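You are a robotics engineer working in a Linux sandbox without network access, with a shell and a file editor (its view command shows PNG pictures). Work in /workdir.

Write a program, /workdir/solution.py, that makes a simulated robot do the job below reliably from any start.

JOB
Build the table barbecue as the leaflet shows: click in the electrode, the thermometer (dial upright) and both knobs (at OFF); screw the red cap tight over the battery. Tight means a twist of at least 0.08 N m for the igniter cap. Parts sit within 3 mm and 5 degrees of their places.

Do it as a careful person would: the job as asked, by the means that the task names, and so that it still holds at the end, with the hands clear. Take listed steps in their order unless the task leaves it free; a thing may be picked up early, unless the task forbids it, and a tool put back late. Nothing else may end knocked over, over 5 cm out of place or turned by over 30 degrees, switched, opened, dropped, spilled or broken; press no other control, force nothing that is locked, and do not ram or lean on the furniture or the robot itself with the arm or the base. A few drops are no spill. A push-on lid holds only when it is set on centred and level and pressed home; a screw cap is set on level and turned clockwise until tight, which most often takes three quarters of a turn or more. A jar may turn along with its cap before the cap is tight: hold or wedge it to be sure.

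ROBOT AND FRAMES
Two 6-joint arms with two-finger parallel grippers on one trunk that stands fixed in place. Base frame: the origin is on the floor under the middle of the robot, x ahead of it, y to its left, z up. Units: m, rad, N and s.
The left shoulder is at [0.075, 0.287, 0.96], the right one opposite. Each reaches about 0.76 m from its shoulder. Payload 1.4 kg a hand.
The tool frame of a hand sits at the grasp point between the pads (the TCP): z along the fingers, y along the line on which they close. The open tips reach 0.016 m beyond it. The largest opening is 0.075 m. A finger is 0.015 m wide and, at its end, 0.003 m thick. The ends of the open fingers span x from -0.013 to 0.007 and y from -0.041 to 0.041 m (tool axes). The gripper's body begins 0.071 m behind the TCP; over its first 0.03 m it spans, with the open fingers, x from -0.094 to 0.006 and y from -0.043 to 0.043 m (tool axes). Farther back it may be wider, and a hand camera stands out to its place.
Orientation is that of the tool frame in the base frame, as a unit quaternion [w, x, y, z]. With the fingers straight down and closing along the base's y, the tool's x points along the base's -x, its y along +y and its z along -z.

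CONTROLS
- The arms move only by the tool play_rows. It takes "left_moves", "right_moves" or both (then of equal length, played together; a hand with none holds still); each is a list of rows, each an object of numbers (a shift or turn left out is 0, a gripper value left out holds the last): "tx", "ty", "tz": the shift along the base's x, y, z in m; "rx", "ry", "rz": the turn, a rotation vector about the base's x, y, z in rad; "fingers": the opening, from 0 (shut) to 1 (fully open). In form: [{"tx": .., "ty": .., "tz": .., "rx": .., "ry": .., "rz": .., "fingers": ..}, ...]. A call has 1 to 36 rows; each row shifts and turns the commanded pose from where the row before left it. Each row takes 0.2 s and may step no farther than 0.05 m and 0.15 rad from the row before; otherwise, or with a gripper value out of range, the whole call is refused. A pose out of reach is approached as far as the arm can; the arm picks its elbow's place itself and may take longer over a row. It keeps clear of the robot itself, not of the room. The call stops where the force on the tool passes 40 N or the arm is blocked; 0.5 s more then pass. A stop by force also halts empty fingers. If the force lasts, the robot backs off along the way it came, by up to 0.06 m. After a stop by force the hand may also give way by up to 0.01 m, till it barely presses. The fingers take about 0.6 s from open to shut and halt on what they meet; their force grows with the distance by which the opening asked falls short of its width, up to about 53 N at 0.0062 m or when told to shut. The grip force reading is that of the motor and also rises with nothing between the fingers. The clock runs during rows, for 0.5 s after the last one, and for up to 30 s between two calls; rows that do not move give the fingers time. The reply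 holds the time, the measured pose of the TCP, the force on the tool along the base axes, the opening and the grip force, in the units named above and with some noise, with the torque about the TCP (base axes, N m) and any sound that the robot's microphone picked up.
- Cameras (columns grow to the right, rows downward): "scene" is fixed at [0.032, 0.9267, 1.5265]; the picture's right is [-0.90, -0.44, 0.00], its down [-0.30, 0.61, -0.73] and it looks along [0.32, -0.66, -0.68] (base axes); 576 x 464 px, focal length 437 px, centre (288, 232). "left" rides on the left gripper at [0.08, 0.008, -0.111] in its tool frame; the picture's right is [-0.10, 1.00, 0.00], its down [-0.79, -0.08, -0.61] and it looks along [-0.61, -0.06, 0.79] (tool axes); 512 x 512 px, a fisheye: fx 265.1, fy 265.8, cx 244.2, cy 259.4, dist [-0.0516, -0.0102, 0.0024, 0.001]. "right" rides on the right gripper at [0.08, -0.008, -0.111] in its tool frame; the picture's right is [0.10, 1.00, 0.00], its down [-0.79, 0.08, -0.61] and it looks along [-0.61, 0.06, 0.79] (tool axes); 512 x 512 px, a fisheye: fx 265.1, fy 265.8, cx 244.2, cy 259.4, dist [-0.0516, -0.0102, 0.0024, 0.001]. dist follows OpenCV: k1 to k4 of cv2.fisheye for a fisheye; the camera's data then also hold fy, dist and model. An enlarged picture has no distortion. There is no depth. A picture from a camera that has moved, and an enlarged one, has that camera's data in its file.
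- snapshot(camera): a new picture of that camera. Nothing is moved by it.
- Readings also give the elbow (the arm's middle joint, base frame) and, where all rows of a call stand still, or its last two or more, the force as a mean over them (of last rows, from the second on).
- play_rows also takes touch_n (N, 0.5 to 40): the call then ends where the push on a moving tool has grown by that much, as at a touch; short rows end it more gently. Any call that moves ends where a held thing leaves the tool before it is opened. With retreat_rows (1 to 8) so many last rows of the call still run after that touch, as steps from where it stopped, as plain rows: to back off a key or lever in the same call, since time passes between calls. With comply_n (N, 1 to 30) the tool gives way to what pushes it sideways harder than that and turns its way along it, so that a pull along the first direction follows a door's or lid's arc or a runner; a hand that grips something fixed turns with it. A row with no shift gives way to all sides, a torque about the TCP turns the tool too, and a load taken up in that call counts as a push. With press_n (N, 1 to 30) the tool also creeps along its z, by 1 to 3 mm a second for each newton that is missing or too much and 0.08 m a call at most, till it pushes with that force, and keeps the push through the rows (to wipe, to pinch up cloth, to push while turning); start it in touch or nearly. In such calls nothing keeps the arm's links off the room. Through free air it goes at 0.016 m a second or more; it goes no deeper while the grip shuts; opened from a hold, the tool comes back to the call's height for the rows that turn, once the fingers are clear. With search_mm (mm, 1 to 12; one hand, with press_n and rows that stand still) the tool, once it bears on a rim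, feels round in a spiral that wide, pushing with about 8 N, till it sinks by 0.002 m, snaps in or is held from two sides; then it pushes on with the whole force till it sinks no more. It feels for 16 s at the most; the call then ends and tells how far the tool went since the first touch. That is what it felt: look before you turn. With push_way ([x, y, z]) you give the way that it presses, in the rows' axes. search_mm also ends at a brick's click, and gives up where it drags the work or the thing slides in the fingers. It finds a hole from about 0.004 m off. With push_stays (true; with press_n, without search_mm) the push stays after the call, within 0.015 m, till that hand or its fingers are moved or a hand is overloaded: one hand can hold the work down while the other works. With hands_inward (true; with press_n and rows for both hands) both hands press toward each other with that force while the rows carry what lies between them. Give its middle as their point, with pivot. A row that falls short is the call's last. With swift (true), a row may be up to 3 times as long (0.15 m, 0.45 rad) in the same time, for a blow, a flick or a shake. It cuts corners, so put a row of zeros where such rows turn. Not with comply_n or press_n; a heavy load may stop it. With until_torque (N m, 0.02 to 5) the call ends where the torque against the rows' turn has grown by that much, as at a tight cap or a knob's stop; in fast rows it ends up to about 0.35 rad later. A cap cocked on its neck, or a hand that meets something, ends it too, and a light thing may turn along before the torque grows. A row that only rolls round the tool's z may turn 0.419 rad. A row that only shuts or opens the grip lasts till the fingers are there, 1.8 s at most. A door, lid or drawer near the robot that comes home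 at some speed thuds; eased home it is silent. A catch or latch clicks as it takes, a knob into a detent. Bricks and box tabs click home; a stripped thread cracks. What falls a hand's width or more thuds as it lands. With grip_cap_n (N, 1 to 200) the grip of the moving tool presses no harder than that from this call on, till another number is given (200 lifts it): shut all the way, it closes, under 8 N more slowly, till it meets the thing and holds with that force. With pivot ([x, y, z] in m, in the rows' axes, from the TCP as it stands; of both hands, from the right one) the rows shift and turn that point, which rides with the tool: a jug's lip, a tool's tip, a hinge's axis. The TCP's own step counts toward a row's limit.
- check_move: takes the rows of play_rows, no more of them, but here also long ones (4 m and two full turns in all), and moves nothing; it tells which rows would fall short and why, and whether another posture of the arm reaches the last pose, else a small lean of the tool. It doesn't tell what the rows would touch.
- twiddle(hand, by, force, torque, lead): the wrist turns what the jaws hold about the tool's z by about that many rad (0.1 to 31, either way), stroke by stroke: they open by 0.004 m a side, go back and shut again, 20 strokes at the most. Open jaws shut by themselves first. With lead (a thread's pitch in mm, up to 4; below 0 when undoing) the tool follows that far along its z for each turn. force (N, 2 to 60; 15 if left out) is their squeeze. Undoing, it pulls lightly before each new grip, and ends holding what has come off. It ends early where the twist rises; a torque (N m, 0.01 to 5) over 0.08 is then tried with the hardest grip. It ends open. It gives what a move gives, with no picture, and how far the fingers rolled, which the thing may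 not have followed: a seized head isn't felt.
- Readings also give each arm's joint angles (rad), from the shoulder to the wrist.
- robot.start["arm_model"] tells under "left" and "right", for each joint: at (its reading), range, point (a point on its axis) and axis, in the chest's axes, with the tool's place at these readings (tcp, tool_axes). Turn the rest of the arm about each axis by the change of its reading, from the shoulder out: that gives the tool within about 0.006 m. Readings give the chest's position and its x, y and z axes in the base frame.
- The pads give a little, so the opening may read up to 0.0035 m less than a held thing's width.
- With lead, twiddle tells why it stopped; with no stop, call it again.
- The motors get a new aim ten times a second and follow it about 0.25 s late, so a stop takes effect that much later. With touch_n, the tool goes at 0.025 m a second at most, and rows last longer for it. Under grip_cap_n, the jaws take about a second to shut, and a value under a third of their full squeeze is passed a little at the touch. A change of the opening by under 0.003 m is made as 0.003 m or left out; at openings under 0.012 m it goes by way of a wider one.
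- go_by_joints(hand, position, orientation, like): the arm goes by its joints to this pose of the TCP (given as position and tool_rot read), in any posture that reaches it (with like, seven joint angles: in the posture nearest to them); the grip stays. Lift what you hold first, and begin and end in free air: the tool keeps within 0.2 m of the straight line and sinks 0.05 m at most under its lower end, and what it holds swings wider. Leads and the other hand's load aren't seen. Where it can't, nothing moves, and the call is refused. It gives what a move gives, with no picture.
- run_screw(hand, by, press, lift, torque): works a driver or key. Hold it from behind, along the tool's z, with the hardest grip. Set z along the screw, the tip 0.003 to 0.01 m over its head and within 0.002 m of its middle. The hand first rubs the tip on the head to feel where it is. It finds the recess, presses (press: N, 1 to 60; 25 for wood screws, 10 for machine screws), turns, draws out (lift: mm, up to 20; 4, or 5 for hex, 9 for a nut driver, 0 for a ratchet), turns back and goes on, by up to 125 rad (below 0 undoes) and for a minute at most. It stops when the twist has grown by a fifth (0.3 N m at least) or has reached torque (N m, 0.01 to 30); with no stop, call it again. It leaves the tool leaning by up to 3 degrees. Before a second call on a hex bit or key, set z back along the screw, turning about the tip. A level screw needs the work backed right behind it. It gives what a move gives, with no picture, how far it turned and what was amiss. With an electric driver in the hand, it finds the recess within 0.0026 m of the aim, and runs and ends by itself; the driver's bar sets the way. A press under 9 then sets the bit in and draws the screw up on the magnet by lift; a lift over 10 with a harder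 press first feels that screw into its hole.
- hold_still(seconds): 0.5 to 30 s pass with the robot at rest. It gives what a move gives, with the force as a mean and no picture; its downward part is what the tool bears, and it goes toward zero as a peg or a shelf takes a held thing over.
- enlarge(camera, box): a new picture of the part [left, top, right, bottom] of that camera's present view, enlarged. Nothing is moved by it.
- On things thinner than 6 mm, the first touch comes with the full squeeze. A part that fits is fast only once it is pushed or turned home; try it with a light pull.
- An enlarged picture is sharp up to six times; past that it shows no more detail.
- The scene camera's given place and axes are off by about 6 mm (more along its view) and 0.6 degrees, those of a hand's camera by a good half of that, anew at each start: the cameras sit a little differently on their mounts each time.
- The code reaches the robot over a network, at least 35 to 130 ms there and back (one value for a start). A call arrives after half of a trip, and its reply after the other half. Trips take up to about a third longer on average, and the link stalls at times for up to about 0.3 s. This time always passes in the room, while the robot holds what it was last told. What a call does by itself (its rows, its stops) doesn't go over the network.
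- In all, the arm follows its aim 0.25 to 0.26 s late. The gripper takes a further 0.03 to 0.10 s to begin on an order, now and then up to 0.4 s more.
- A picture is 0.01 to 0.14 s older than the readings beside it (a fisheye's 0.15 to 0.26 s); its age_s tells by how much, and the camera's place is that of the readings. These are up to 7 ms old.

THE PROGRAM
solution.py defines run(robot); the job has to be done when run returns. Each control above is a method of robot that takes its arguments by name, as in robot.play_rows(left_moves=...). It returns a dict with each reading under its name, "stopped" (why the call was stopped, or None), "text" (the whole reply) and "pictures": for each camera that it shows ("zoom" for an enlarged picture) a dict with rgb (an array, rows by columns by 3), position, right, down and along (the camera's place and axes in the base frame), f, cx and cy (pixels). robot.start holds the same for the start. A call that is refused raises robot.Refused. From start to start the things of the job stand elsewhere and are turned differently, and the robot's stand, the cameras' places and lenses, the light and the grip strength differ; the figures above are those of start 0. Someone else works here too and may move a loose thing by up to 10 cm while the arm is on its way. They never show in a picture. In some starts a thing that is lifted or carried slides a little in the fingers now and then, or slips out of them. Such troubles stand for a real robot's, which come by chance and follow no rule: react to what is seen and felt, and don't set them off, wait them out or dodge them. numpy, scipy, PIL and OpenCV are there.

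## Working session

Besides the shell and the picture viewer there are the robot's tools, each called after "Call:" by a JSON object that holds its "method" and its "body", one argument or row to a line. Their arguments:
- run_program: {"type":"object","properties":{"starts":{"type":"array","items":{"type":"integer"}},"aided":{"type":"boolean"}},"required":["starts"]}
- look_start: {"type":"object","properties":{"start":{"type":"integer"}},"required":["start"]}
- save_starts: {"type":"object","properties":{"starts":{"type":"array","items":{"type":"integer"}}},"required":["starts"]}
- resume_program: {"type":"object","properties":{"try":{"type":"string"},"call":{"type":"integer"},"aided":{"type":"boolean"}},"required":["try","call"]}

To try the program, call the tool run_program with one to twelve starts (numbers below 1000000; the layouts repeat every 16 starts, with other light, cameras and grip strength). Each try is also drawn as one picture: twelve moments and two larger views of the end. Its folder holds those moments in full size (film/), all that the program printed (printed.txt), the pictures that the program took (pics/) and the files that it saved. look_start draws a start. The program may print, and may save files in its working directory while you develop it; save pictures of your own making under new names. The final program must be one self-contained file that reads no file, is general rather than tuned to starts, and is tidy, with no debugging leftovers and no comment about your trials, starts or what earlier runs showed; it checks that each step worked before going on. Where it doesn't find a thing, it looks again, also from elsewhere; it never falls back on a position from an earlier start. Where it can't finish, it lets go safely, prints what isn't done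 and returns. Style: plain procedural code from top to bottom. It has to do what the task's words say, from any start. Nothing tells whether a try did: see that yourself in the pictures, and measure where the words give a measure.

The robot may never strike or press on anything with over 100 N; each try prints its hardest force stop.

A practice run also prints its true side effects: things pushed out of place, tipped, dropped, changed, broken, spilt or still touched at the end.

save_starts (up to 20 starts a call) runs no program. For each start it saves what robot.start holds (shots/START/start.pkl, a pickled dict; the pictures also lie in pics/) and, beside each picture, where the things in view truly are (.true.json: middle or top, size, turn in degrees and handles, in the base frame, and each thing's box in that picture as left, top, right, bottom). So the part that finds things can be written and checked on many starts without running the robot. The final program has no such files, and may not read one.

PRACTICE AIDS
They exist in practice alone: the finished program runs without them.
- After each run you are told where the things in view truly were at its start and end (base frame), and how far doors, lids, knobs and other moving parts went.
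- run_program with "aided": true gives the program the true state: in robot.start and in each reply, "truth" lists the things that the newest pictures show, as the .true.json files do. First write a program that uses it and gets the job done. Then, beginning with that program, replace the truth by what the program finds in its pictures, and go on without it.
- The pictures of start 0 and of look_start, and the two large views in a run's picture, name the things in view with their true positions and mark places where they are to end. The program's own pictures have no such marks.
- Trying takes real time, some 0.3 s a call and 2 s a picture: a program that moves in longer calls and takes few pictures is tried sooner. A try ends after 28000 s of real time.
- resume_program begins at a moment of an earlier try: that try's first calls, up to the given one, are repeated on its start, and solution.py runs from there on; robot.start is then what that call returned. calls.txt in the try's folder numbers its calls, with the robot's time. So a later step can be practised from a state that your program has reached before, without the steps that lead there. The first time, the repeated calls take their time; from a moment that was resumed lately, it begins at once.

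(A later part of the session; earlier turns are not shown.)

```bash
cd /workdir; cat src/j_plan.py src/k_handle.py
```

```text
# ---------------------------------------------------------------- choosing hands and grips

NEVER = 1e3
REGRIP = 2.0


def seating(places, gate, home, twist, press=0, drop=0, rolls=(), narrows=()):
    """Where a part goes in its host's frame (mm); the height over that at which it is lined up and the height under
    which it has found its way in; how exactly it has to be turned; the force that clicks it home; how far it falls when
    it is let go, and by how much it may be rolled then; the heights of narrow places on its way down."""
    return dict(seats=[shift(*np.array(place) * MM) for place in places], gate=gate * MM, home=home * MM,
                twist=twist * DEG, press=press, drop=drop * MM, rolls=np.array(rolls) * DEG, narrows=np.array(narrows) * MM)


SEATS = {
    "electrode": seating([(-52, 0, 39.3)], 13.5, 5.5, 3, press=20),
    "cup": seating([(0, 1.1, 29.5)], 12, 4, 0.7),
    "burner": seating([(80, 0, 41), (-80, 0, 41)], 14, 4, 0.5, rolls=(-10, -7, 7, 10), narrows=[36]),
    "tent": seating([(0, 0, 72), (80, 0, 72), (-80, 0, 72)], 29, 4, 0.5, rolls=(-10, -7, 7, 10)),
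    "grate": seating([(-63, 0, 97.5), (63, 0, 97.5)], 24, 4, 0.4),
    "knob": seating([(-80, -122, 95.5), (80, -122, 95.5)], 17.5, 7, 0.8, press=20),
    "battery": seating([(0, -122, 60)], 38.5, 22, 3, drop=5),
    "cap": seating([(0, -122, 95)], 21, 8, 3),
    "hood": seating([(0, 0, 108)], 15, 4, 0.5),
    "thermometer": seating([(0, -38, 45)], 28, 20, 1, press=20),
}


def rule_of(name):
    return SEATS[NODES[name]["kind"]]


def host_of(name):
    return "hood" if name == "thermometer" else "firebox"


def alike(facts, T):
    """The poses in which a thing has the same shape as in T; a round thing on its side keeps its y axis level."""
    if facts["turns"] == ROUND and abs(T[2, 2]) < 0.9:
        level = np.arctan2(T[2, 1], T[2, 0])
        return np.array([T @ spin(level), T @ spin(level + np.pi)])
    return np.array([T @ spin(2 * np.pi * k / facts["turns"]) for k in range(facts["turns"])])


def lift_at(T):
    """How far a thing at this pose is raised straight up before it travels."""
    x, y, z = carry(inverse(where("firebox")), T[:3, 3])
    return max(0.13 - z, 0.035 * (z > 0.12), 0.02) if abs(x) < 0.13 and abs(y) < 0.085 else 0.03


def reach_costs(tools, lift):
    """For each hand, what it costs to hold its tool at each of these poses and lifted from it."""
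    costs = []
    for hand in HANDS:
        low, high = joints_for(hand, tools), joints_for(hand, raised(tools, lift))
        room = np.minimum(arm_room(hand, low), arm_room(hand, high))
        cost = np.where(room > 0.05, (np.maximum(0.25 - room, 0) / 0.14) ** 2, NEVER)
        fine = cost < NEVER
        if fine.any():
            dots = forearm_points(hand, high[fine])
            cost[fine] += crowding(clearance(dots, room_bodies(), 0.05) - 0.012, 0.03)
            cost[fine] += 3 * (clearance(dots[:, :3] + 0.1 * UP, room_bodies()) < 0.005)
        costs.append(cost)
    return np.array(costs)


def crowding(room, plenty):
    return np.where(room > 0.6 * MM, 3 * (np.maximum(plenty - room, 0) / plenty) ** 2, NEVER)


def hand_crowding(tools, gap, bodies):
    """What it costs to have the hand at these poses, or a little over them, among these bodies."""
    dots = hand_at(gap)["shell"]["dots"]
    steps = np.array([tools, raised(tools, 0.012)])
    tips = dots[:, 2] > -0.03
    return (crowding(clearance(carry(steps, dots[tips]), bodies, 4 * MM).min(0), 4 * MM)
            + crowding(clearance(carry(steps, dots[~tips]), bodies, 10 * MM).min(0) - MM, 9 * MM))


def hold_costs(ways, widths, poses, bodies=None):
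    """What it costs each hand to hold a thing in each way at each pose; without bodies, only the table is minded."""
    tools, floor = poses[None] @ ways[:, None], min(table_height(), poses[0, 2, 3])
    costs = np.zeros((2,) + tools.shape[:2])
    for width in np.unique(widths):
        same = widths == width
        hull = hand_at(width + 7 * MM)["hull"]
        heights = tools[same][..., 2, :3] @ hull.T + tools[same][..., 2, 3:] - floor
        costs[:, same] = np.where(heights.min(-1) > 0.5 * MM,
                                  crowding(heights[..., hull[:, 2] < -0.03].min(-1) - MM, 9 * MM), NEVER)
        worth = same[:, None] & (costs[0] < NEVER)
        costs[:, worth] += reach_costs(tools[worth], lift_at(poses[0]))
        worth &= costs.min(0) < NEVER
        if bodies is not None and worth.any():
            costs[:, worth] += hand_crowding(tools[worth], width + 7 * MM, bodies)
    return costs


def spare_spots(name, most=6, apart=0.045):
    """Free poses where a thing can be set down for a new grip, as (host, pose in it, price)."""
    facts = kind_of(name)
    grid = np.array([(x, y, 0) for x in np.arange(0.24, 0.56, 0.025) for y in np.arange(-0.22, 0.6, 0.025)])
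    grid = grid[within_table(grid) > 0.01]
    favourite = (0.4, 0.5, 0) if name == "hood" else (0.36, 0, 0)
    bodies, spots, dots = obstacles(name), [], facts["shell"]["dots"][::3]
    for rest in facts["rests"]:
        if rest[2, 2] < -0.9:
            continue
        for yaw in np.arange(0, 360 / facts["turns"] if rest[2, 2] > 0.9 else 360, 15) * DEG:
            poses = np.array([shift(*point) @ spin(yaw) @ rest for point in grid])
            points = carry(where("table") @ poses, dots)
            inside = within_table(points).min(1)
            room = np.minimum(clearance(points, bodies, 0.04), inside + 0.025)
            price = 2 * (1 - room / 0.04) ** 2 + (norm(grid - favourite) / 0.25) ** 2 + NEVER * (room < 0.01)
            for _ in range(most):
                best = price.argmin()
                if price[best] < NEVER:
                    spots.append(("table", poses[best], price[best]))
                price = np.where(norm(grid - grid[best]) < apart, NEVER, price)
    if name == "electrode":
        spots += [("firebox", shift(x * MM, -0.13, 0.095), 0.0) for x in (-108, -45, 45, 108)]
    return spots


def seat_stop(name, seat, ways, widths, bodies):
    """The poses in which a part can be let go at its seat, and what it costs to hold it there in each way."""
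    facts, rule, host = kind_of(name), rule_of(name), host_of(name)
    poses = alike(facts, raised(seat, rule["drop"]))
    costs = hold_costs(ways, widths, where(host) @ poses, bodies)
    for roll in rule["rolls"] if costs.min() > 2 * REGRIP else ():
        rolled = alike(facts, raised(seat @ pose(rot_y(roll)), facts["shell"]["high"][0] * abs(roll)))
        poses = np.vstack([poses, rolled])
        costs = np.dstack([costs, hold_costs(ways, widths, where(host) @ rolled, bodies) + (roll / 0.1) ** 2])
    if name == "cap":
        costs[:, tilt_of(ways) < np.pi - 4 * DEG] = NEVER
    if name == "thermometer":
        slant = np.arccos(unit(carry(ways, ARMS["left"]["mount"][:3, 3]) - 0.036 * UP)[:, 2])
        costs += np.minimum((np.maximum(slant - 66 * DEG, 0) / (4 * DEG)) ** 2, 20)[:, None]
    return dict(host=host, poses=poses, costs=costs, price=0.0, exact=True)


def present_way(name):
    """The way in which a thing is held, drawn back a little: it may drop that far when it is let go."""
    return inverse(NODES[name]["T"])[None] @ shift(0, 0, -3 * MM)


def plan_move(name, seat):
    """Chooses the hand, the way to hold the thing and where to take it: to its seat, or to a spot for a new grip."""
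    facts, held, bodies = kind_of(name), holder_of(name), obstacles(name)
    ways, points, widths, own = facts["tools"], facts["points"], facts["widths"], facts["costs"] + facts["shunned"]
    if held:
        node = NODES[name]
        ways, points = np.vstack([ways, present_way(name)]), np.vstack([points, node["point"]])
        widths, own = np.r_[widths, node["width"]], np.c_[own, [NEVER, NEVER]]
        starts, first = where(name)[None], np.full((2, len(ways), 1), NEVER)
        first[HANDS.index(held), -1] = 0
    else:
        starts = alike(facts, where(name))
        first = hold_costs(ways, widths, starts, bodies) + own[..., None]
    stops = [seat_stop(name, seat, ways, widths, bodies)]

    def best_way():
        """The cheapest chain of grips: its cost, its first hand and way, and its stops."""
        at = np.array([stop["costs"].min(2).ravel() for stop in stops])
        onward = np.r_[0, np.full(len(stops) - 1, NEVER)]
        for _ in range(2 * (len(stops) > 1)):
            leaving = at + own.ravel() + (at + onward[:, None]).min(0)
            onward[1:] = leaving.min(1)[1:] + [stop["price"] + REGRIP for stop in stops[1:]]
        total = at + onward[:, None] + first.min(2).ravel()
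        stop, grip = np.unravel_index(total.argmin(), total.shape)
        chain = [stop]
        while chain[-1] and len(chain) < 3:
            chain.append((at + onward[:, None])[:, leaving[chain[-1]].argmin()].argmin())
        return total.min(), divmod(grip, len(ways)), [stops[k] for k in chain]

    cost, (side, way), chain = best_way()
    if cost > REGRIP + 1 and first.min() < NEVER and stops[0]["costs"].min() < NEVER:
        for host, T, price in spare_spots(name):
            poses = alike(facts, T)
            stops.append(dict(host=host, poses=poses, costs=hold_costs(ways, widths, where(host) @ poses), price=price,
                              exact=False))
        for _ in range(80):
            cost, (side, way), chain = best_way()
            if cost >= NEVER or all(stop["exact"] for stop in chain):
                break
            for stop in chain:
                if not stop["exact"]:
                    stop.update(exact=True, costs=hold_costs(ways, widths, where(stop["host"]) @ stop["poses"], bodies))
    turns, seated = inverse(where(name)) @ starts, chain[0] is stops[0]
    ends = chain[0]["poses"][None] @ inverse(turns)[:, None]
    pairs = first[side, way][:, None] + chain[0]["costs"][side, way]
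    if seated and name == "thermometer":
        pairs += 2 * np.arccos(np.clip(ends[..., 0, 0], -1, 1)) ** 0.5
    start, end = np.unravel_index(pairs.argmin(), pairs.shape)
    return dict(hand=HANDS[side], tool=turns[start] @ ways[way], point=carry(turns[start], points[way]), width=widths[way],
                way=way, cost=cost, cramped=first.min(), host=chain[0]["host"], pose=ends[start, end], seated=seated)


def plan_rest(name):
    """The host and the pose in it of the handiest free spot for a held thing; the one that it came from may do."""
    node, side = NODES[name], HANDS.index(holder_of(name))
    way, width = present_way(name), np.array([node["width"]])
    turns = [spin(a) for a in np.linspace(0, 2 * np.pi, kind_of(name)["turns"], False)]
    spots = [(host, T @ turn, price) for host, T, price in spare_spots(name, 40, 0.02) for turn in turns] + node["origin"]
    poses = np.array([where(host) @ T for host, T, _ in spots])
    prices = np.array([price for _, _, price in spots])
    some = np.argsort(hold_costs(way, width, poses)[side, 0] + prices)[:400]
    costs = hold_costs(way, width, poses[some], obstacles(name))[side, 0] + prices[some]
    if costs.min() >= NEVER:
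        raise Trouble("there is no place to set it down")
    return spots[some[costs.argmin()]][:2]


def plan_push(name):
    """How the shut fingers, leaning over a thing, can slide it sideways to where it is easier to take."""
    facts, bodies, best = kind_of(name), obstacles(name), dict(cost=NEVER)
    beside = [((-facts["shell"]["high"][0] / MM - 11, 0, 6), 0)]
    ways, _, widths, own = map(np.array, zip(*[way for lean in (15, 25) for way in grips(beside, ACROSS, LEANS, 4, -7, -lean)]))
    for side, far in itertools.product((0, np.pi), (0.015, 0.025)):
        start = where(name) @ spin(side)
        end, turn = start @ shift(far + 0.006, 0, 0), spin(side)
        after = end @ shift(-0.006, 0, 0) @ turn
        dots = carry(after, facts["shell"]["dots"])
        if clearance(dots, bodies) > 0.004 and within_table(dots).min() > 0:
            costs = (hold_costs(ways, widths, start[None], bodies + [(facts["shell"], where(name))])
                     + hold_costs(ways, widths, end[None], bodies))[..., 0] / 2 + own
            cost = 0.2 * costs.min() + 20 * far + (hold_costs(facts["tools"], facts["widths"], alike(facts, after), bodies)
                                                   + facts["costs"][:, None]).min()
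            if costs.min() < NEVER / 2 and cost < best["cost"]:
                hand, way = np.unravel_index(costs.argmin(), costs.shape)
                best = dict(cost=cost, hand=HANDS[hand], tools=[turn @ shift(x, 0, 0) @ ways[way] for x in (0, far + 0.006)],
                            move=turn @ shift(far, 0, 0) @ turn)
    return best


# ---------------------------------------------------------------- taking and laying down

SEATED = doubt(1, 1, 1, 1)


def look_at(name, hand):
    """A wide picture for the surroundings and the thing; whether it is where it is believed to be."""
    lens = picture(hand)
    take_bearings(lens)
    return observe(name, lens)


def look_closely(name, hand):
    return observe(name, picture(hand, corners_of(name)))


def opening_for(name, plan):
    """The widest opening, up to the usual one, that the neighbours leave room for."""
    tools, bodies = (where(name) @ plan["tool"])[None], obstacles(name)
    gaps = plan["width"] + np.linspace(kind_of(name)["slack"], 7 * MM, 4)
    return gaps[np.argmin([hand_crowding(tools, gap, bodies)[0] + 0.15 * k for k, gap in enumerate(gaps)])]


def way_out(hand, T, lift, gap, name):
    """Two poses that lead from T into the open: a little up, then up and aside if there is more room that way."""
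    dots, bodies = hand_at(gap)["shell"]["dots"], obstacles(name)
    if holder_of(name):
        dots = np.vstack([dots, carry(NODES[name]["T"], kind_of(name)["shell"]["dots"][::2])])
    first = raised(T, min(lift, 0.02 if holder_of(name) else 0.012))
    asides = [(0, 0)] + [(r * np.cos(a), r * np.sin(a)) for r in (0.008, 0.018) for a in np.arange(8) * np.pi / 4]
    ends = np.array([shift(x, y, lift) @ T for x, y in asides])
    room = np.minimum(clearance(carry(ends, dots), bodies, 0.012), clearance(carry((first + ends) / 2, dots), bodies, 0.012))
    reach = np.minimum(arm_room(hand, joints_for(hand, ends)), 0.1)
    return first, ends[np.argmax(room + 0.2 * reach - 0.25 * norm(np.array(asides)))]


def confirm(name, hand):
    if not any([look_at(name, hand), look_closely(name, hand)]):
        lose(name)
        raise Trouble("it is not where it was")


def check_ends(name, lens):
    """The electrode's two ends can only be told apart from close by."""
    flip = shift(0, 0, 0.024) @ pose(rot_x(np.pi))
    kept, flipped = (sight(name, lens, where(name) @ T, doubt(2, 1, 0.3, 3), 3, 1)["score"] for T in (np.eye(4), flip))
    if flipped > kept + 0.04:
        NODES[name]["T"] = NODES[name]["T"] @ flip
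        loosen(name, NODES[name]["wander"])
        raise Trouble("it lies the other way round")


def grasp(name, plan):
    hand, gap = plan["hand"], opening_for(name, plan)
    pad = carry(inverse(plan["tool"]), plan["point"])[None]

    def approach():
        T = where(name) @ plan["tool"]
        return (T,) + way_out(hand, T, lift_at(where(name)), gap, name)

    travel(hand, approach()[2], gap=gap)
    confirm(name, hand)
    home_in(hand, approach()[2], pad, 2.5 * MM, tries=3)
    glide(hand, approach()[1], 0.2, wait=2)
    lens = picture(hand, corners_of(name))
    observe(name, lens)
    if name == "electrode":
        check_ends(name, lens)
    T, low, high = approach()
    home_in(hand, low, pad, 1.2 * MM, 3 * DEG, 2 * DEG, 3)
    lower(hand, T, pad, 0.004)
    if offset_to(hand, T, pad)[2] < -4 * MM:
        raise Trouble("the hand does not get down to it")
    shut_on(name, hand, plan)


def shut_on(name, hand, plan):
    set_fingers(hand, 0, kind_of(name)["squeeze"])
    if abs(ARMS[hand]["gap"] - plan["width"]) > 5 * MM:
        loosen(name, NODES[name]["wander"])
        raise Trouble("the fingers missed it")
    note_grip(name, hand, plan)


def take(name, plan):
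    hand = plan["hand"]
    grasp(name, plan)
    for T in way_out(hand, where(hand), lift_at(where(name)), ARMS[hand]["gap"], name):
        glide(hand, T, 0.25, wait=2)
    check_load(name, picture(hand, corners_of(name)))


def find_marks(name, hand):
    """Turns what is believed of a round thing about its axis to where its marks are seen, and tells whether they are."""
    node, lens = NODES[name], picture(hand, corners_of(name))
    observe(name, lens)
    turn = turn_to_marks(name, lens, where(name))
    if turn is None:
        return False
    node["T"] = node["T"] @ turn
    if holder_of(name):
        node["point"] = carry(inverse(turn), node["point"])
    loosen(name, np.r_[0, 0, 0, node["T"][:3, 2] * 2 * DEG][:, None])
    observe(name, lens)
    return True


def note_grip(name, hand, plan):
    """The jaws centre and square what they hold; it can still slide and turn between the pads."""
    T = inverse(where(hand)) @ where(name)
    point = carry(T, plan["point"]) * (1, 0, 1)
    R = rot(np.cross(T[:3, :3] @ plan["tool"][:3, 1], (0, 1, 0))) @ T[:3, :3]
    T = pose(R, point - R @ plan["point"])
    arm = lever(T[:3, 3] - point)
    NODES[name]["origin"] = [("table", NODES[name]["T"], 1.0)] * (NODES[name]["parent"] == "table")
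    set_node(name, hand, T, arm @ np.diag([MM, 0.5 * MM, MM, 1.5 * DEG, 2 * DEG, 1.5 * DEG]), point=plan["point"], seat=None,
             width=plan["width"], wander=arm @ np.diag([2 * MM, 0.3 * MM, 2 * MM, DEG, 4 * DEG, DEG]))


def check_load(name, lens):
    if observe(name, lens) is False and not observe(name, lens, boldness=3, tries=9, least=0.35):
        raise Trouble("it has shifted in the fingers")


def let_go(name, hand, host, slack):
    if holder_of(name):
        reparent(name, host)
    set_fingers(hand, NODES[name]["width"] + slack)
    loosen(name, SEATED)
    NODES[name]["wander"] = 2 * SEATED
    for T in way_out(hand, where(hand), lift_at(where(name)), ARMS[hand]["gap"], name):
        glide(hand, T, 0.15, wait=2)


def tool_for(name, host, seat, height):
    """The tool's pose that holds the thing this high over a seat in the host's frame."""
    return raised(where(host) @ seat, height) @ inverse(NODES[name]["T"])


def set_down(name, host, seat):
    """Stands the held thing on a flat place."""
    hand = holder_of(name)
    travel(hand, tool_for(name, host, seat, 0.03))
    lens = picture(hand)
    take_bearings(lens)
    check_load(name, lens)
    foot = NODES[name]["T"][None, :3, 3]
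    home_in(hand, tool_for(name, host, seat, 0.03), foot, 3 * MM, tries=2)
    glide(hand, tool_for(name, host, seat, 0.007), 0.2, wait=2)
    lower(hand, tool_for(name, host, seat, -0.008), foot, 0.002)
    let_go(name, hand, host, 9 * MM)
    T = NODES[name]["T"]
    T = pose(rot(np.cross(T[:3, :3] @ seat[2, :3], UP)) @ T[:3, :3], (T[0, 3], T[1, 3], seat[2, 3]))
    set_node(name, host, T, doubt(3, 0.1, 0.1, 3), wander=WANDERS.get(name, ON_TABLE))
    confirm(name, hand)


def push_aside(name, push):
    hand, tip = push["hand"], np.array([(0, 0, 0.014)])
    travel(hand, raised(where(name) @ push["tools"][0], 0.04), gap=0.0)
    confirm(name, hand)
    start, end = where(name) @ push["tools"]
    home_in(hand, raised(start, 0.04), tip, 2 * MM, tries=3)
    glide(hand, raised(start, 0.012), 0.2, wait=2)
    lower(hand, start, tip, 0.004)
    glide(hand, end, 0.08, wait=2)
    set_node(name, "table", NODES[name]["T"] @ push["move"], doubt(4, 0.1, 0.1, 5))
    glide(hand, raised(nudge(end, 0.2 * step_to(end, start)), 0.04), 0.2, wait=2)
    look_at(name, hand)


# ---------------------------------------------------------------- putting in

PROBES = MM * np.array([(0, 0), (0, 0), (0, 1), (0, -1), (1.3, 0), (-1.3, 0), (2.5, 0), (-2.5, 0)])


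def look_at_seat(name, seat, closely=True):
    """Looks at the held part and at what it goes into; tells whether that was in its place."""
    hand, host = holder_of(name), host_of(name)
    lens = picture(hand)
    seen = take_bearings(lens) if host == "firebox" else observe(host, lens, least=0.38)
    if closely and kind_of(name)["shell"]["high"][1] < 0.03:
        lens = picture(hand, corners_of(name))
    check_load(name, lens)
    return seen


def line_up(name, seat, height, tolerance, lean):
    """Looks and corrects in turn until the held part is over its seat."""
    hand, twist = holder_of(name), rule_of(name)["twist"]
    for turn in range(4):
        look_at_seat(name, seat, closely=turn == 0)
        aim, foot = tool_for(name, host_of(name), seat, height), NODES[name]["T"][None, :3, 3]
        if home_in(hand, aim, foot, tolerance * (1 + turn / 5), lean, twist, 3):
            return


def seat_error(name, seat):
    return step_to(seat, inverse(where(host_of(name))) @ where(name))


def feed_in(name, seat):
    """Lowers the held part into its seat; where it comes to rest on a rim, it is lifted and tried a little aside,
    first of all away from the end that the rim has held up."""
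    hand, host, rule = holder_of(name), host_of(name), rule_of(name)
    lift = max(lift_at(where(host) @ seat), rule["gate"] + 0.008)
    travel(hand, tool_for(name, host, seat, lift))
    if look_at_seat(name, seat, False) is False and host == "firebox":
        raise Trouble("the firebox is not where it was")
    line_up(name, seat, lift, 2 * MM, 1.2 * DEG)
    for height in rule["narrows"]:
        glide(hand, tool_for(name, host, seat, height), 0.2, wait=2)
        line_up(name, seat, height, MM, 2.5 * DEG)
        lower(hand, tool_for(name, host, seat, rule["gate"] + MM), NODES[name]["T"][None, :3, 3], 0.004)
    if not len(rule["narrows"]):
        glide(hand, tool_for(name, host, seat, rule["gate"] + MM), 0.2, wait=2)
    across, away = (inverse(where(host)) @ where(hand))[:2, 1], np.zeros(2)
    for ahead, aside in PROBES:
        tried = shift(*away + aside * across + ahead * across[::-1] * (1, -1), 0) @ seat
        line_up(name, tried, rule["gate"], 0.65 * MM, 2.5 * DEG)
        foot = NODES[name]["T"][None, :3, 3]
        lower(hand, tool_for(name, host, tried, 0 if rule["drop"] or name == "cap" else -4 * MM), foot)
        look_at_seat(name, seat)
        height, lean = seat_error(name, seat)[2], np.cross(seat_error(name, seat)[3:], UP)[:2]
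        if height < rule["home"]:
            return
        away = 0.8 * MM * unit(lean) * (norm(lean) > 4 * DEG)
        if height < rule["gate"] - 7 * MM:
            glide(hand, raised(where(hand), rule["gate"] + 5 * MM - height), 0.1)
            glide(hand, tool_for(name, host, seat, rule["gate"] + MM), 0.1)
        else:
            shove(hand, foot, max(rule["gate"] - height, 3 * MM) * UP)
    raise Trouble("it does not go in")


def press_home(name, seat):
    hand, force = holder_of(name), rule_of(name)["press"]
    for push in (force, 1.5 * force):
        RIG["heard"] = ""
        play(hand, [{}] * 15, press_n=push, push_way=[0, 0, -1])
        play(hand, [{}] * 6, press_n=1, push_way=[0, 0, -1])
        if "snap" in RIG["heard"]:
            return
        look_at_seat(name, seat)
    if seat_error(name, seat)[2] > 1.5 * MM:
        raise Trouble("it does not click")
```

```bash
cd /workdir; cat src/l_turn.py src/m_job.py; cat dev/rt.py; cat dev/h_full.py
```

```text
# ---------------------------------------------------------------- turning what stands in its seat

THREAD = 2 * MM
TIGHT = 0.13


def orbit(name, tool, angles):
    """The poses of a tool when it has gone round the upright axis of a thing by these angles."""
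    point = where(name)[:3, 3]
    return np.array([shift(*point) @ spin(a) @ shift(*-point) @ tool for a in angles])


def free_turn(name, hand, tool, wanted):
    """How much of a turn round the thing the arm has room for, starting from this pose."""
    angles = np.linspace(0, wanted, 2 + int(abs(wanted) / 0.05))
    tools = orbit(name, tool, angles)
    q = joints_for(hand, tools)
    dots = hand_at(ARMS[hand]["gap"] + 0.004)["shell"]["dots"]
    reach = np.minimum(arm_room(hand, q) / 0.07, arm_room(hand, joints_for(hand, raised(tools, 0.035))) / 0.03)
    room = np.minimum(reach, clearance(carry(tools, dots), obstacles(name)) / 0.002)
    fine = (room >= min(room[0], 1)) & (clearance(forearm_points(hand, np.nan_to_num(q)), room_bodies()) > 0.01)
    return angles[max(np.argmin(np.r_[fine, False]) - 1, 0)]


def go_round(name, hand, angle, sink=0.0, pace=0.7):
    shares = np.linspace(0, 1, 2 + int(abs(angle) / 0.03))
    tools = orbit(name, where(hand), angle * shares)
    tools[:, 2, 3] -= sink * shares
    if drive(hand, joints_for(hand, tools), pace, 2):
        raise Trouble("the hand was stopped while it turned")


def reach_back(name, hand, grip, angle):
    """Opens, goes back round the thing and lines up on it again; grip is the tool's pose in the thing's frame."""
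    set_fingers(hand, NODES[name]["width"] + 0.012)
    go_round(name, hand, free_turn(name, hand, where(hand), angle))
    for _ in range(2):
        observe(host_of(name), picture(hand))
        aim = where(name) @ grip
        aim = orbit(name, aim, [yaw_of(where(hand) @ inverse(aim))])[0]
        if home_in(hand, aim, inverse(grip)[None, :3, 3], MM, 2 * DEG, 9 * DEG, 3):
            break


def screw_tight(name, seat):
    """Turns the cap clockwise, stroke by stroke, till it resists with more than the twist that the leaflet asks for."""
    hand, arm = holder_of(name), ARMS[holder_of(name)]
    grip = pose(pointing(0), (0, 0, 0.024))
    set_node(name, "firebox", raised(seat, 0.003), doubt(0.3, 1, 0.5, 0), wander=doubt(0.3, 1, 0.5, 0))
    readings = []
    for stroke in range(24):
        room = -free_turn(name, hand, where(hand), -2.1 if stroke else -1.05)
        steps = int(np.ceil(room / 0.45))
        for step in range(steps):
            go_round(name, hand, -room / steps, THREAD * room / steps / (2 * np.pi))
            readings.append(arm["torque"][2])
            if len(readings) > 6 and np.median(readings[-3:]) > np.percentile(readings, 30) + TIGHT:
                return
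        reach_back(name, hand, grip, 2.1)
        set_fingers(hand, 0, 30)
        if abs(arm["gap"] - NODES[name]["width"]) > 4 * MM:
            raise Trouble("the fingers missed it")
    raise Trouble("it does not get tight")


def turn_wanted(name, seat):
    """How far the thermometer has to be turned; the cap always goes on clockwise."""
    return -2.0 if name == "cap" else -yaw_of(inverse(where(host_of(name)) @ seat) @ where(name))


def plan_turn(name, seat):
    """The grip on a round part in its seat from which it can be turned farthest the way it has to go."""
    facts, wanted = kind_of(name), turn_wanted(name, seat)
    standing = spin(yaw_of(inverse(where(host_of(name)) @ seat) @ where(name)))
    costs = seat_stop(name, seat @ standing, facts["tools"], facts["widths"], obstacles(name))["costs"]
    steps = np.arange(2 + int(abs(wanted) / (2 * np.pi) * ROUND))
    worst = np.maximum.accumulate([np.roll(costs, -k if wanted > 0 else k, 2) for k in steps])
    short = steps[-1] - steps
    total = (worst + (facts["costs"] + facts["shunned"])[..., None]).T + 0.5 * short + REGRIP * (short > 0) + 30 * (steps == 0)
    start, way, side, _ = np.unravel_index(total.argmin(), total.shape)
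    return dict(hand=HANDS[side], tool=spin(2 * np.pi * start / ROUND) @ facts["tools"][way], point=facts["points"][way],
                width=facts["widths"][way], way=way, cost=total.min())


def set_upright(name, seat):
    """Turns the thermometer in its grommet as far as this grip allows, and tells whether its dial came upright."""
    hand = holder_of(name)
    for _ in range(6):
        if not find_marks(name, hand):
            raise Trouble("its dial is not to be seen")
        wanted = turn_wanted(name, seat)
        room = free_turn(name, hand, where(hand), wanted)
        if abs(wanted) < 1.5 * DEG or abs(room) < min(0.5 * abs(wanted), 0.1):
            break
        go_round(name, hand, room)
    return abs(turn_wanted(name, seat)) < 2.5 * DEG


# ---------------------------------------------------------------- the job

ATTEMPTS = 7
STARTED = ("cap", "thermometer")
IN_SEAT = doubt(0.7, 0.4, 0.5, 0.6)


def seat_miss(name, seat):
    """How far a part is from its seat, as a share of the 3 mm and 5 degrees that are allowed."""
    facts, T = kind_of(name), inverse(where(host_of(name))) @ where(name)
    middle = (facts["shell"]["low"] + facts["shell"]["high"]) / 2 * UP
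    turned_by = min(norm(step_to(S, T)[3:]) for S in alike(facts, seat))
    return max(norm(carry(T, middle) - carry(seat, middle)) / (3 * MM),
               (tilt_of(T) if facts["turns"] == ROUND else turned_by) / (5 * DEG))


def check_seated(name, hand):
    """Looks at a part that was let go at its seat, and at its fellows; one that does not sit right has to be done again."""
    lens = picture(hand)
    take_bearings(lens)
    seen = [observe(name, lens, tries=10), look_closely(name, hand)]
    if not any(seen) and observe(name, lens, boldness=2, tries=12, least=0.3) is False:
        lose(name)
        raise Trouble("it is not where it was put")
    for fellow in things(NODES[name]["kind"]):
        if NODES[fellow]["seat"] is not None and share_in_view(fellow, lens) > 0.4 and observe(fellow, lens):
            if seat_miss(fellow, NODES[fellow]["seat"]) > 1:
                NODES[fellow]["seat"] = None
    if NODES[name]["seat"] is None:
        raise Trouble("it does not sit right")


def make_fast(name, seat, release):
    """Turns and presses home the held part, which stands in its seat, and lets go; tells whether it is done.

    The cap and the thermometer are left standing where one grip is not enough or something goes wrong."""
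    hand, host = holder_of(name), host_of(name)
    try:
        done = name != "thermometer" or set_upright(name, seat)
        if done and rule_of(name)["press"]:
            press_home(name, seat)
        if name == "cap":
            screw_tight(name, release)
    except Trouble:
        if name in STARTED and name in things():
            let_go(name, hand, host, 7 * MM)
        raise
    let_go(name, hand, host, 7 * MM)
    if done:
        rest = min(alike(kind_of(name), seat), key=lambda T: norm(step_to(T, seat if name in STARTED else release)[3:]))
        set_node(name, host, rest, IN_SEAT, wander=3 * SEATED, seat=seat)
    if rule_of(name)["press"] or name == "cap":
        look_at(name, hand)
    else:
        check_seated(name, hand)
    return done


def started(name, seat):
    """Whether a part that is not to be pulled out again stands in its seat already."""
    if name not in STARTED or NODES[name]["parent"] != host_of(name):
        return False
    error = seat_error(name, seat)
    return norm(error[:2]) < 4 * MM and error[2] < 17 * MM and tilt_of(where(name)) < 12 * DEG


def fit_part(name, seat):
    """Brings one part to its seat, by way of a push or a new grip where that is needed."""
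    for _ in range(9):
        if started(name, seat):
            RIG["grip"] = plan = plan_turn(name, seat)
            if plan["cost"] >= NEVER:
                raise Trouble("there is no way to turn it")
            grasp(name, plan)
            if make_fast(name, seat, seat):
                return
            continue
        plan = plan_move(name, seat)
        if not holder_of(name):
            push = plan_push(name) if plan["cramped"] > 3.5 and NODES[name]["parent"] == "table" else dict(cost=NEVER)
            if push["cost"] < plan["cramped"] - 1.5:
                push_aside(name, push)
                continue
            if plan["cost"] >= NEVER:
                raise Trouble("there is no way to hold it")
            RIG["grip"] = plan
            take(name, plan)
            if plan["seated"] and NODES[name]["kind"] in MARKS:
                find_marks(name, plan["hand"])
                plan = plan_move(name, seat)
        if plan["cost"] >= NEVER:
            set_down(name, *plan_rest(name))
        elif plan["seated"]:
            feed_in(name, plan["pose"])
            if make_fast(name, seat, plan["pose"]):
                return
        else:
            set_down(name, plan["host"], plan["pose"])
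    raise Trouble("no grip brings it to its seat")


def choose_part(kind_name, seat):
    """The part for a seat: one that is under way already, or else the handiest."""
    def loose():
        return [name for name in things(kind_name) if NODES[name]["seat"] is None]

    if LOST or not loose() or not things("firebox"):
        search(["firebox"] + names_of(kind_name) * (not loose()))
    if not loose() or not things("firebox"):
        raise Trouble("it is not to be found")
    names = [name for name in loose() if NODES[name]["parent"] != "table"] or loose()
    return names[0] if len(names) == 1 else min(names, key=lambda name: plan_move(name, seat)["cost"])


def back_off(hand):
    """Opens a hand that holds nothing, and lifts it clear of what is near."""
    if not load_of(hand):
        set_fingers(hand, ARMS[hand]["gap"] + 0.008)
    for _ in range(5):
        above = raised(where(hand), 0.02)
        dots = arm_dots(hand, [true_joints(hand)])
        if dots[0, :, 2].min() > table_height() + 0.14 or not arm_room(hand, joints_for(hand, above)) > 0.02:
            return
        if clearance(dots + 0.02 * UP, room_bodies())[0] < 0.01 or glide(hand, above, 0.2, wait=0):
            return


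def recover(kind_name, attempt):
    """After a mishap the grip that was tried is shunned, and the robot backs off and takes its bearings anew."""
    plan = RIG.pop("grip", None)
    if plan:
        facts = KINDS[kind_name]
        near = np.array([norm(step_to(T, facts["tools"][plan["way"]]) * (9, 9, 9, 1, 1, 1)) < 0.15 for T in facts["tools"]])
        facts["shunned"][HANDS.index(plan["hand"]), near] += 1.0
    hand = max(HANDS, key=lambda hand: norm(where(hand)[:3, 3] - PARKED[hand][:3, 3]))
    back_off(hand)
    if not LOST and things("firebox"):
        scan_from(hand, middle_of("firebox"), 0.3 * attempt * (-1) ** attempt)
    if load_of(hand) and attempt % 2:
        set_down(load_of(hand), *plan_rest(load_of(hand)))


def open_seats():
    """The seats that are still empty, in the leaflet's order; of those for one kind, the far ones come first."""
    ahead = where("firebox")[0, :3] if "firebox" in NODES else np.zeros(3)
    return [(kind_name, seat) for kind_name, rule in SEATS.items()
            for seat in sorted(rule["seats"], key=lambda seat: -round(ahead[0]) * seat[0, 3])
            if not any(np.array_equal(NODES[name]["seat"], seat) for name in things(kind_name))]


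def assemble():
    """Fills seat after seat; a mishap is followed by a new attempt, till one kind of part has had too many."""
    mishaps = dict.fromkeys(SEATS, 0)
    for _ in range(60):
        if not open_seats():
            return
        kind_name, seat = open_seats()[0]
        try:
            fit_part(choose_part(kind_name, seat), seat)
            RIG.pop("grip", None)
        except Trouble as trouble:
            print(f"{kind_name}: {trouble}")
            try:
                recover(kind_name, mishaps[kind_name])
            except Trouble as further:
                print(f"{kind_name}: {further}")
            mishaps[kind_name] += 1
            if mishaps[kind_name] >= ATTEMPTS + len(SEATS[kind_name]["seats"]):
                return


def clear_hands():
    for hand in sorted(HANDS, key=lambda hand: -norm(where(hand)[:3, 3] - PARKED[hand][:3, 3])):
        for step in (back_off, lambda hand: load_of(hand) and set_down(load_of(hand), *plan_rest(load_of(hand))),
                     lambda hand: travel(hand, PARKED[hand], False)):
            try:
                step(hand)
            except Trouble as trouble:
                print(f"{hand} hand: {trouble}")


def run(robot):
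    RIG["robot"] = robot
    describe_kinds()
    begin_belief(robot.start)
    for hand in HANDS:
        find_own_fingers(hand, dict(ARMS[hand]["lens"], hand=hand))
    try:
        find_stand()
        survey((0, 0.5, -0.5), set(missing()) - {"rack"})
        RIG["surveyed"] = True
        assemble()
    except Trouble as trouble:
        print(trouble)
    clear_hands()
    undone = [kind_name for kind_name, _ in open_seats()]
    print("Not done: " + ", ".join(undone) if undone else "The barbecue is built.")
import glob,pickle,time,sys,json,traceback,os
for _f in sorted(glob.glob('/workdir/src/[a-z]_*.py')): exec(compile(open(_f).read(),_f,'exec'))
exec(open('/workdir/dev/truth.py').read())
np.set_printoptions(precision=1,suppress=True,linewidth=170)
DEV=dict(calls=0,t=0,truth={},depth=0,pic=0,t0=time.time(),seat=None)
def log(*a):
    with open('log.txt','a') as f: print(f"{DEV['calls']:4d} {DEV['t']:5.0f}"+' '*DEV['depth'],*a,file=f)
def fmt(s): return ' '.join(f'{v:.1f}' for v in s[:3]/MM)+' |'+' '.join(f'{v:.1f}' for v in s[3:]/DEG)
class Proxy:
    def __init__(s,r): s.r=r;s.start=r.start;s.Refused=r.Refused
    def __getattr__(s,n):
        def f(**k):
            rep=getattr(s.r,n)(**k);DEV['calls']+=1;DEV['t']=rep.get('time_s',DEV['t']);DEV['last']=rep
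            if rep.get('truth'): DEV['truth']=rep['truth']
            DEV.setdefault('rec',[]).append((DEV['calls'],n,k,{a:b for a,b in rep.items() if a not in('pictures','truth')}))
            if n not in('snapshot','enlarge'):
                h=k.get('hand') or ('left' if 'left_moves' in k else 'right');ex={a:b for a,b in k.items() if 'moves' not in a}
                odd={a:b for a,b in rep.items() if not a.startswith(('left_','right_','chest','stops so','stopped in','hardest')) and 'joints allow' not in a and a not in('text','pictures','time_s','truth') and b}
                DEV['odd']={a:str(b)[:70] for a,b in odd.items() if a!='stopped'};odd={a:str(b)[:90] for a,b in odd.items()}
                if not DEV.get('quiet'): log('.',n[:4],h[0],len(k.get(h+'_moves',[])),ex or '',np.array(rep[h+'_position'])*1000,'F',np.round(rep.get(h+'_mean force',rep[h+'_force']),1),'g',rep[h+'_finger_gap'],odd or '')
            return rep
        return f
def traced(name,show=lambda *a,**k:'',after=None):
    g=globals();f=g[name]
    def w(*a,**k):
        log(name.upper(),show(*a,**k));DEV['depth']+=1
        try:
            r=f(*a,**k)
            if after: after(r,*a,**k)
            return r
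        except Trouble as e: log('TROUBLE',name,e);raise
        finally: DEV['depth']-=1
    g[name]=w
_picture=picture
def flush_picture():
    l=DEV.pop('lens',None)
    if l is None: return
    os.makedirs('ov',exist_ok=True);C=l['C']
    im=l['rgb'].copy();sc=1.5 if 'dist' in l else 1.0
    im=cv2.resize(im,None,fx=sc,fy=sc,interpolation=cv2.INTER_CUBIC)
    for u,col in l['marks']:
        u=(u*sc).astype(int);im[u[:,1],u[:,0]]=col
    if 'dist' in l: im=im[30:560,40:710]
    cv2.imwrite(f"ov/{l['n']:04d}.png",im[...,::-1])
    pickle.dump(l['state'],open(f"ov/{l['n']:04d}.pkl",'wb'))
def state(): return pickle.dumps(dict(NODES=NODES,ARMS={h:{k:(v if k!='lens' else {a:b for a,b in v.items() if a not in('rgb','tones')}) for k,v in a.items()} for h,a in ARMS.items()},BELIEF=BELIEF,RIG={k:v for k,v in RIG.items() if k not in('robot','views')}))
def picture(hand,around=None):
    flush_picture();l=_picture(hand,around);l['n']=DEV['calls']
    DEV['lens']=dict(l,C=where(hand+' camera'),marks=[],state=(dict(l,truth=DEV['truth']),state()));return l
_sight=sight
def sight(*a,**k):
    DEV['fit']=r=_sight(*a,**k);return r
_observe=observe
def observe(name,lens,*a,**k):
    cam=lens['hand']+' camera';before=inverse(where(cam))@where(name);r=_observe(name,lens,*a,**k);f=DEV['fit'];C=where(cam)
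    if r is not None:
        log('see',name,lens.get('n'),'W' if 'dist' in lens else 'Z',r,f"{f['score']:.2f} {f['count']}",fmt(step_to(C@before,where(name))))
        if DEV.get('lens',{}).get('n')==lens.get('n'):
            B=inverse(C);e=edge_points(lens,kind_of(name)['mesh'],B@where(name),[(m,B@S) for m,S in in_the_way(name)],3)
            DEV['lens']['marks'].append((e['pixel'],(255,0,0) if not r else (255,255,0) if name in('firebox',) else (255,0,255)))
    return r
def true_rel(name,host):
    T={}
    for n in(name,host):
        c=[t for t in DEV['truth'] if truth_kind(t)==NODES[n]['kind']]
        if not c: return None
        T[n]=min((truth_pose(t) for t in c),key=lambda A:norm(A[:3,3]-(inverse(where('table'))@where(n))[:3,3]))
    return inverse(T[host])@T[name]
def tell(name,seat):
    T=true_rel(name,host_of(name))
    log('SEAT',name,'believed',fmt(seat_error(name,seat)),' true','' if T is None else f"{(T[:3,3]-seat[:3,3])/MM} tilt {tilt_of(T)/DEG:.0f} yaw {wrap(yaw_of(T)-yaw_of(seat))/DEG:.0f}")
def save(tag):
    log('friction',*[ARMS[h]['friction']/DEG*10 for h in HANDS]);flush_picture();os.makedirs('st',exist_ok=True);open(f"st/{DEV['calls']}.pkl",'wb').write(state());log('SAVE',tag,f"real {time.time()-DEV['t0']:.0f}")
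def restore(path):
    d=pickle.load(open(path,'rb'))
    RIG['surveyed']=True
    for k,v in d.items(): globals()[k].update(v)
    for n in things(): NODES[n].setdefault('seat',None)
    for a in ARMS.values(): a.setdefault('flank',np.zeros(6));a.setdefault('lag',np.zeros(6))
    DEV['calls']=int(os.path.basename(path)[:-4])
traced('travel',lambda h,T,*a,**k:f'{h} {np.round(T[:3,3]*1000)} tilt {180-tilt_of(T)/DEG:.0f}')
traced('take',lambda n,p:f"{n} {p['hand']} cost {p['cost']:.1f}",lambda r,n,p:(log('held',fmt(step_to(inverse(p['tool']),NODES[n]['T']))),save('took '+n)))
traced('set_down',lambda n,h,s:f'{n} {h} {s[:3,3]*1000}',lambda r,n,*a:save('down '+n))
traced('feed_in',lambda n,r:n+f' roll {tilt_of(r)/DEG:.0f}')
traced('make_fast',lambda n,s,r:n,lambda r,n,s,_:(tell(n,s),save('put '+n)))
def REPORT_MARKS(n,l,c,m): log('marks',n,l.get('n'),f'facing {c:.2f} peak {m.max()-np.median(m):.2f} at {wrap(m.argmax()*DEG)/DEG:.0f}')
for _n in('push_aside','set_upright','screw_tight','press_home','find_marks','check_seated','lose','search','back_off','recover','find_firebox_anew','reach_back'): traced(_n,lambda a,*b,**k:a if isinstance(a,(str,list)) else '')
_print=print
def print(*a,**k):
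    if 'file' in k: return _print(*a,**k)
    _print(*a,**k);log('PRINT',*a)
_assemble=assemble
def assemble():
    log('FOUND',*['%s %.0f/%.0f;'%((n,)+truth_error(NODES[n]['kind'],where(n))) for n in things() if n!='stand' and NODES[n]['parent']=='table'],'stand',(where('stand')[:2,3]-ROOM[layout()]-np.array([.0124,.0064]))/MM,'MISSING',missing())
    for h in HANDS: log(h,ARMS[h]['errors'][:9]/DEG,fmt(step_to(ARMS[h]['mount'],NODES[h+' camera']['T'])))
    pickle.dump(DEV.get('cands'),open('cands.pkl','wb'));save('survey');_assemble()
whole=run
_las=look_at_seat
def look_at_seat(n,s,*a,**k): r=_las(n,s,*a,**k);tell(n,s);return r
traced('let_go',lambda n,*a:n)
def _wrap_aim(name):
    f=globals()[name]
    def w(hand,aim,points,*a,**k):
        old=DEV.get('aim');DEV['aim']=aim;c=DEV['calls'];b=offset_to(hand,aim,points);DEV['depth']+=2
        try: r=f(hand,aim,points,*a,**k)
        finally: DEV['depth']-=2;DEV['aim']=old
        log(name,DEV['calls']-c,'calls',-b/MM,'->',-offset_to(hand,aim,points)/MM,'rot',step_to(aim,where(hand))[3:]/DEG);return r
    globals()[name]=w
_wrap_aim('home_in');_wrap_aim('lower')
_shove=shove
def shove(hand,points,move,wrist=(0,0,0)):
    q0=DEV.get('quiet');DEV['quiet']=True;p=carry(where(hand),points).mean(0);_shove(hand,points,move,wrist);DEV['quiet']=q0;aim=DEV.get('aim')
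    log('>',move/MM,*(['w',np.array(wrist)/DEG] if any(wrist) else []),'did',(carry(where(hand),points).mean(0)-p)/MM,*(['at',-offset_to(hand,aim,points)/MM] if aim is not None else []),'F',ARMS[hand]['force'],DEV['odd'] or '')
def aided_start(robot,s):
    begin_belief(robot.start);enter_truth(all_truth(s),s,2)
    for h in HANDS: log('fingers',h,find_own_fingers(h,dict(ARMS[h]['lens'],hand=h)))
    for i,(h,x,y,turn) in enumerate([('left',-.24,0,0),('left',-.37,-.13,-.4),('left',-.36,.28,0),('left',-.22,-.02,-.9),('right',-.25,-.05,.3),('right',-.36,-.2,0),('right',-.17,-.26,0)]):
        travel(h,view_of(h,carry(where('stand'),np.array([x,y,.03])),turn));l=picture(h)
        observe('firebox',l,1,16 if i in(0,4) else 5)
        for k in('grate','hood','cap','knob','cup','tent'):
            for n in things(k): observe(n,l)
        log('fingers',h,find_own_fingers(h,l))
    for h in HANDS: log(h,ARMS[h]['errors'][:9]/DEG,fmt(step_to(ARMS[h]['mount'],NODES[h+' camera']['T'])))
    save('survey')
def dev_run(robot,job):
    RIG['robot']=Proxy(robot);describe_kinds()
    try: job(RIG['robot'])
    except Exception: log(traceback.format_exc());print(traceback.format_exc()[-60:])
    finally: flush_picture();pickle.dump(DEV.get('rec'),open('rec.pkl','wb'))
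def layout(): return int(os.getcwd().split('start')[-1].split('_')[0])%16
def restore_ov(run,n):
    l,st=pickle.load(open(glob.glob(f'/workdir/runs/{run}*')[0]+f'/ov/{n:04d}.pkl','rb'))
    for k,v in pickle.loads(st).items(): globals()[k].update(v)
    DEV['calls']=n

def mid_of(k,T): return carry(T,(KINDS[k]['shell']['low']+KINDS[k]['shell']['high'])/2)
def truth_error(k,T):
    TT=[(truth_kind(t),raised(truth_pose(t),.74)) for t in list(DEV['truth'])+all_truth(layout())]
    if things('firebox') and k!='firebox': T=next(A for a,A in TT if a=='firebox')@inverse(where('firebox'))@T
    c=[A for a,A in TT if a==k]
    if not c: return np.nan,np.nan
    A=min(c,key=lambda A:norm(mid_of(k,A)-mid_of(k,T)));lie=abs(A[2,2])<.9
    return norm(mid_of(k,A)-mid_of(k,T))/MM,(np.arccos(np.clip(A[:3,2]@T[:3,2],-1,1)) if KINDS[k]['turns']==ROUND else min(norm(step_to(T,B)[3:]) for B in alike(KINDS[k],A)))/DEG
def REPORT(name,lens,r):
    k=name.split()[0];e,a=truth_error(k,r['T'])
    log('cand',name,lens.get('n'),'Z' if 'box' in lens else 'W',f"m {r['merit']:.2f} s {r['score']:.2f} c {r['colour']:.2f} b {r['bare']:.2f} v {r['shown']:.2f} err {e:.0f} {a:.0f}")
    DEV.setdefault('cands',[]).append(dict(name=name,n=lens.get('n'),zoom='box' in lens,e=e,a=a,**{k:r[k] for k in('merit','score','colour','bare','shown','T','guess')}))
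_scan=scan
def scan(h):
    _scan(h);log('stand now',(where('stand')[:2,3]-ROOM[layout()]-np.array([.0124,.0064]))/MM,'missing',len(missing()))

_choose=choose_part;SKIP=[]
def odd_truth():
    for t in DEV['truth']:
        k=truth_kind(t)
        if k in SEATS:
            T=truth_pose(t)
            if not any(truth_kind(u)==k and norm(truth_pose(u)[:3,3]-T[:3,3])<.004 for u in all_truth(layout())) and not any(NODES[n]['seat'] is not None and norm(middle_of(n)[:2]-T[:2,3])<.03 for n in things(k)): log('TRUE',k,T[:3,3]/MM,'tilt %.0f'%(tilt_of(T)/DEG))
def choose_part(k,s):
    try: return _choose(k,s)
    except Trouble:
        save('notfound');SKIP.append((k,s));raise
_open=open_seats
def open_seats(): return [(k,s) for k,s in _open() if not any(k==a and s is b for a,b in SKIP)]
_survey=survey
def survey(rounds,wanted): _survey(rounds if rounds[0]==0 else rounds[:DEV.get('rounds',1)],wanted)
_scan2=scan
def scan(h):
    _scan2(h)
    if LOST: odd_truth()
exec(open('/workdir/dev/rt.py').read())
def run(robot):
    DEV['quiet']=True;dev_run(robot,whole)
```

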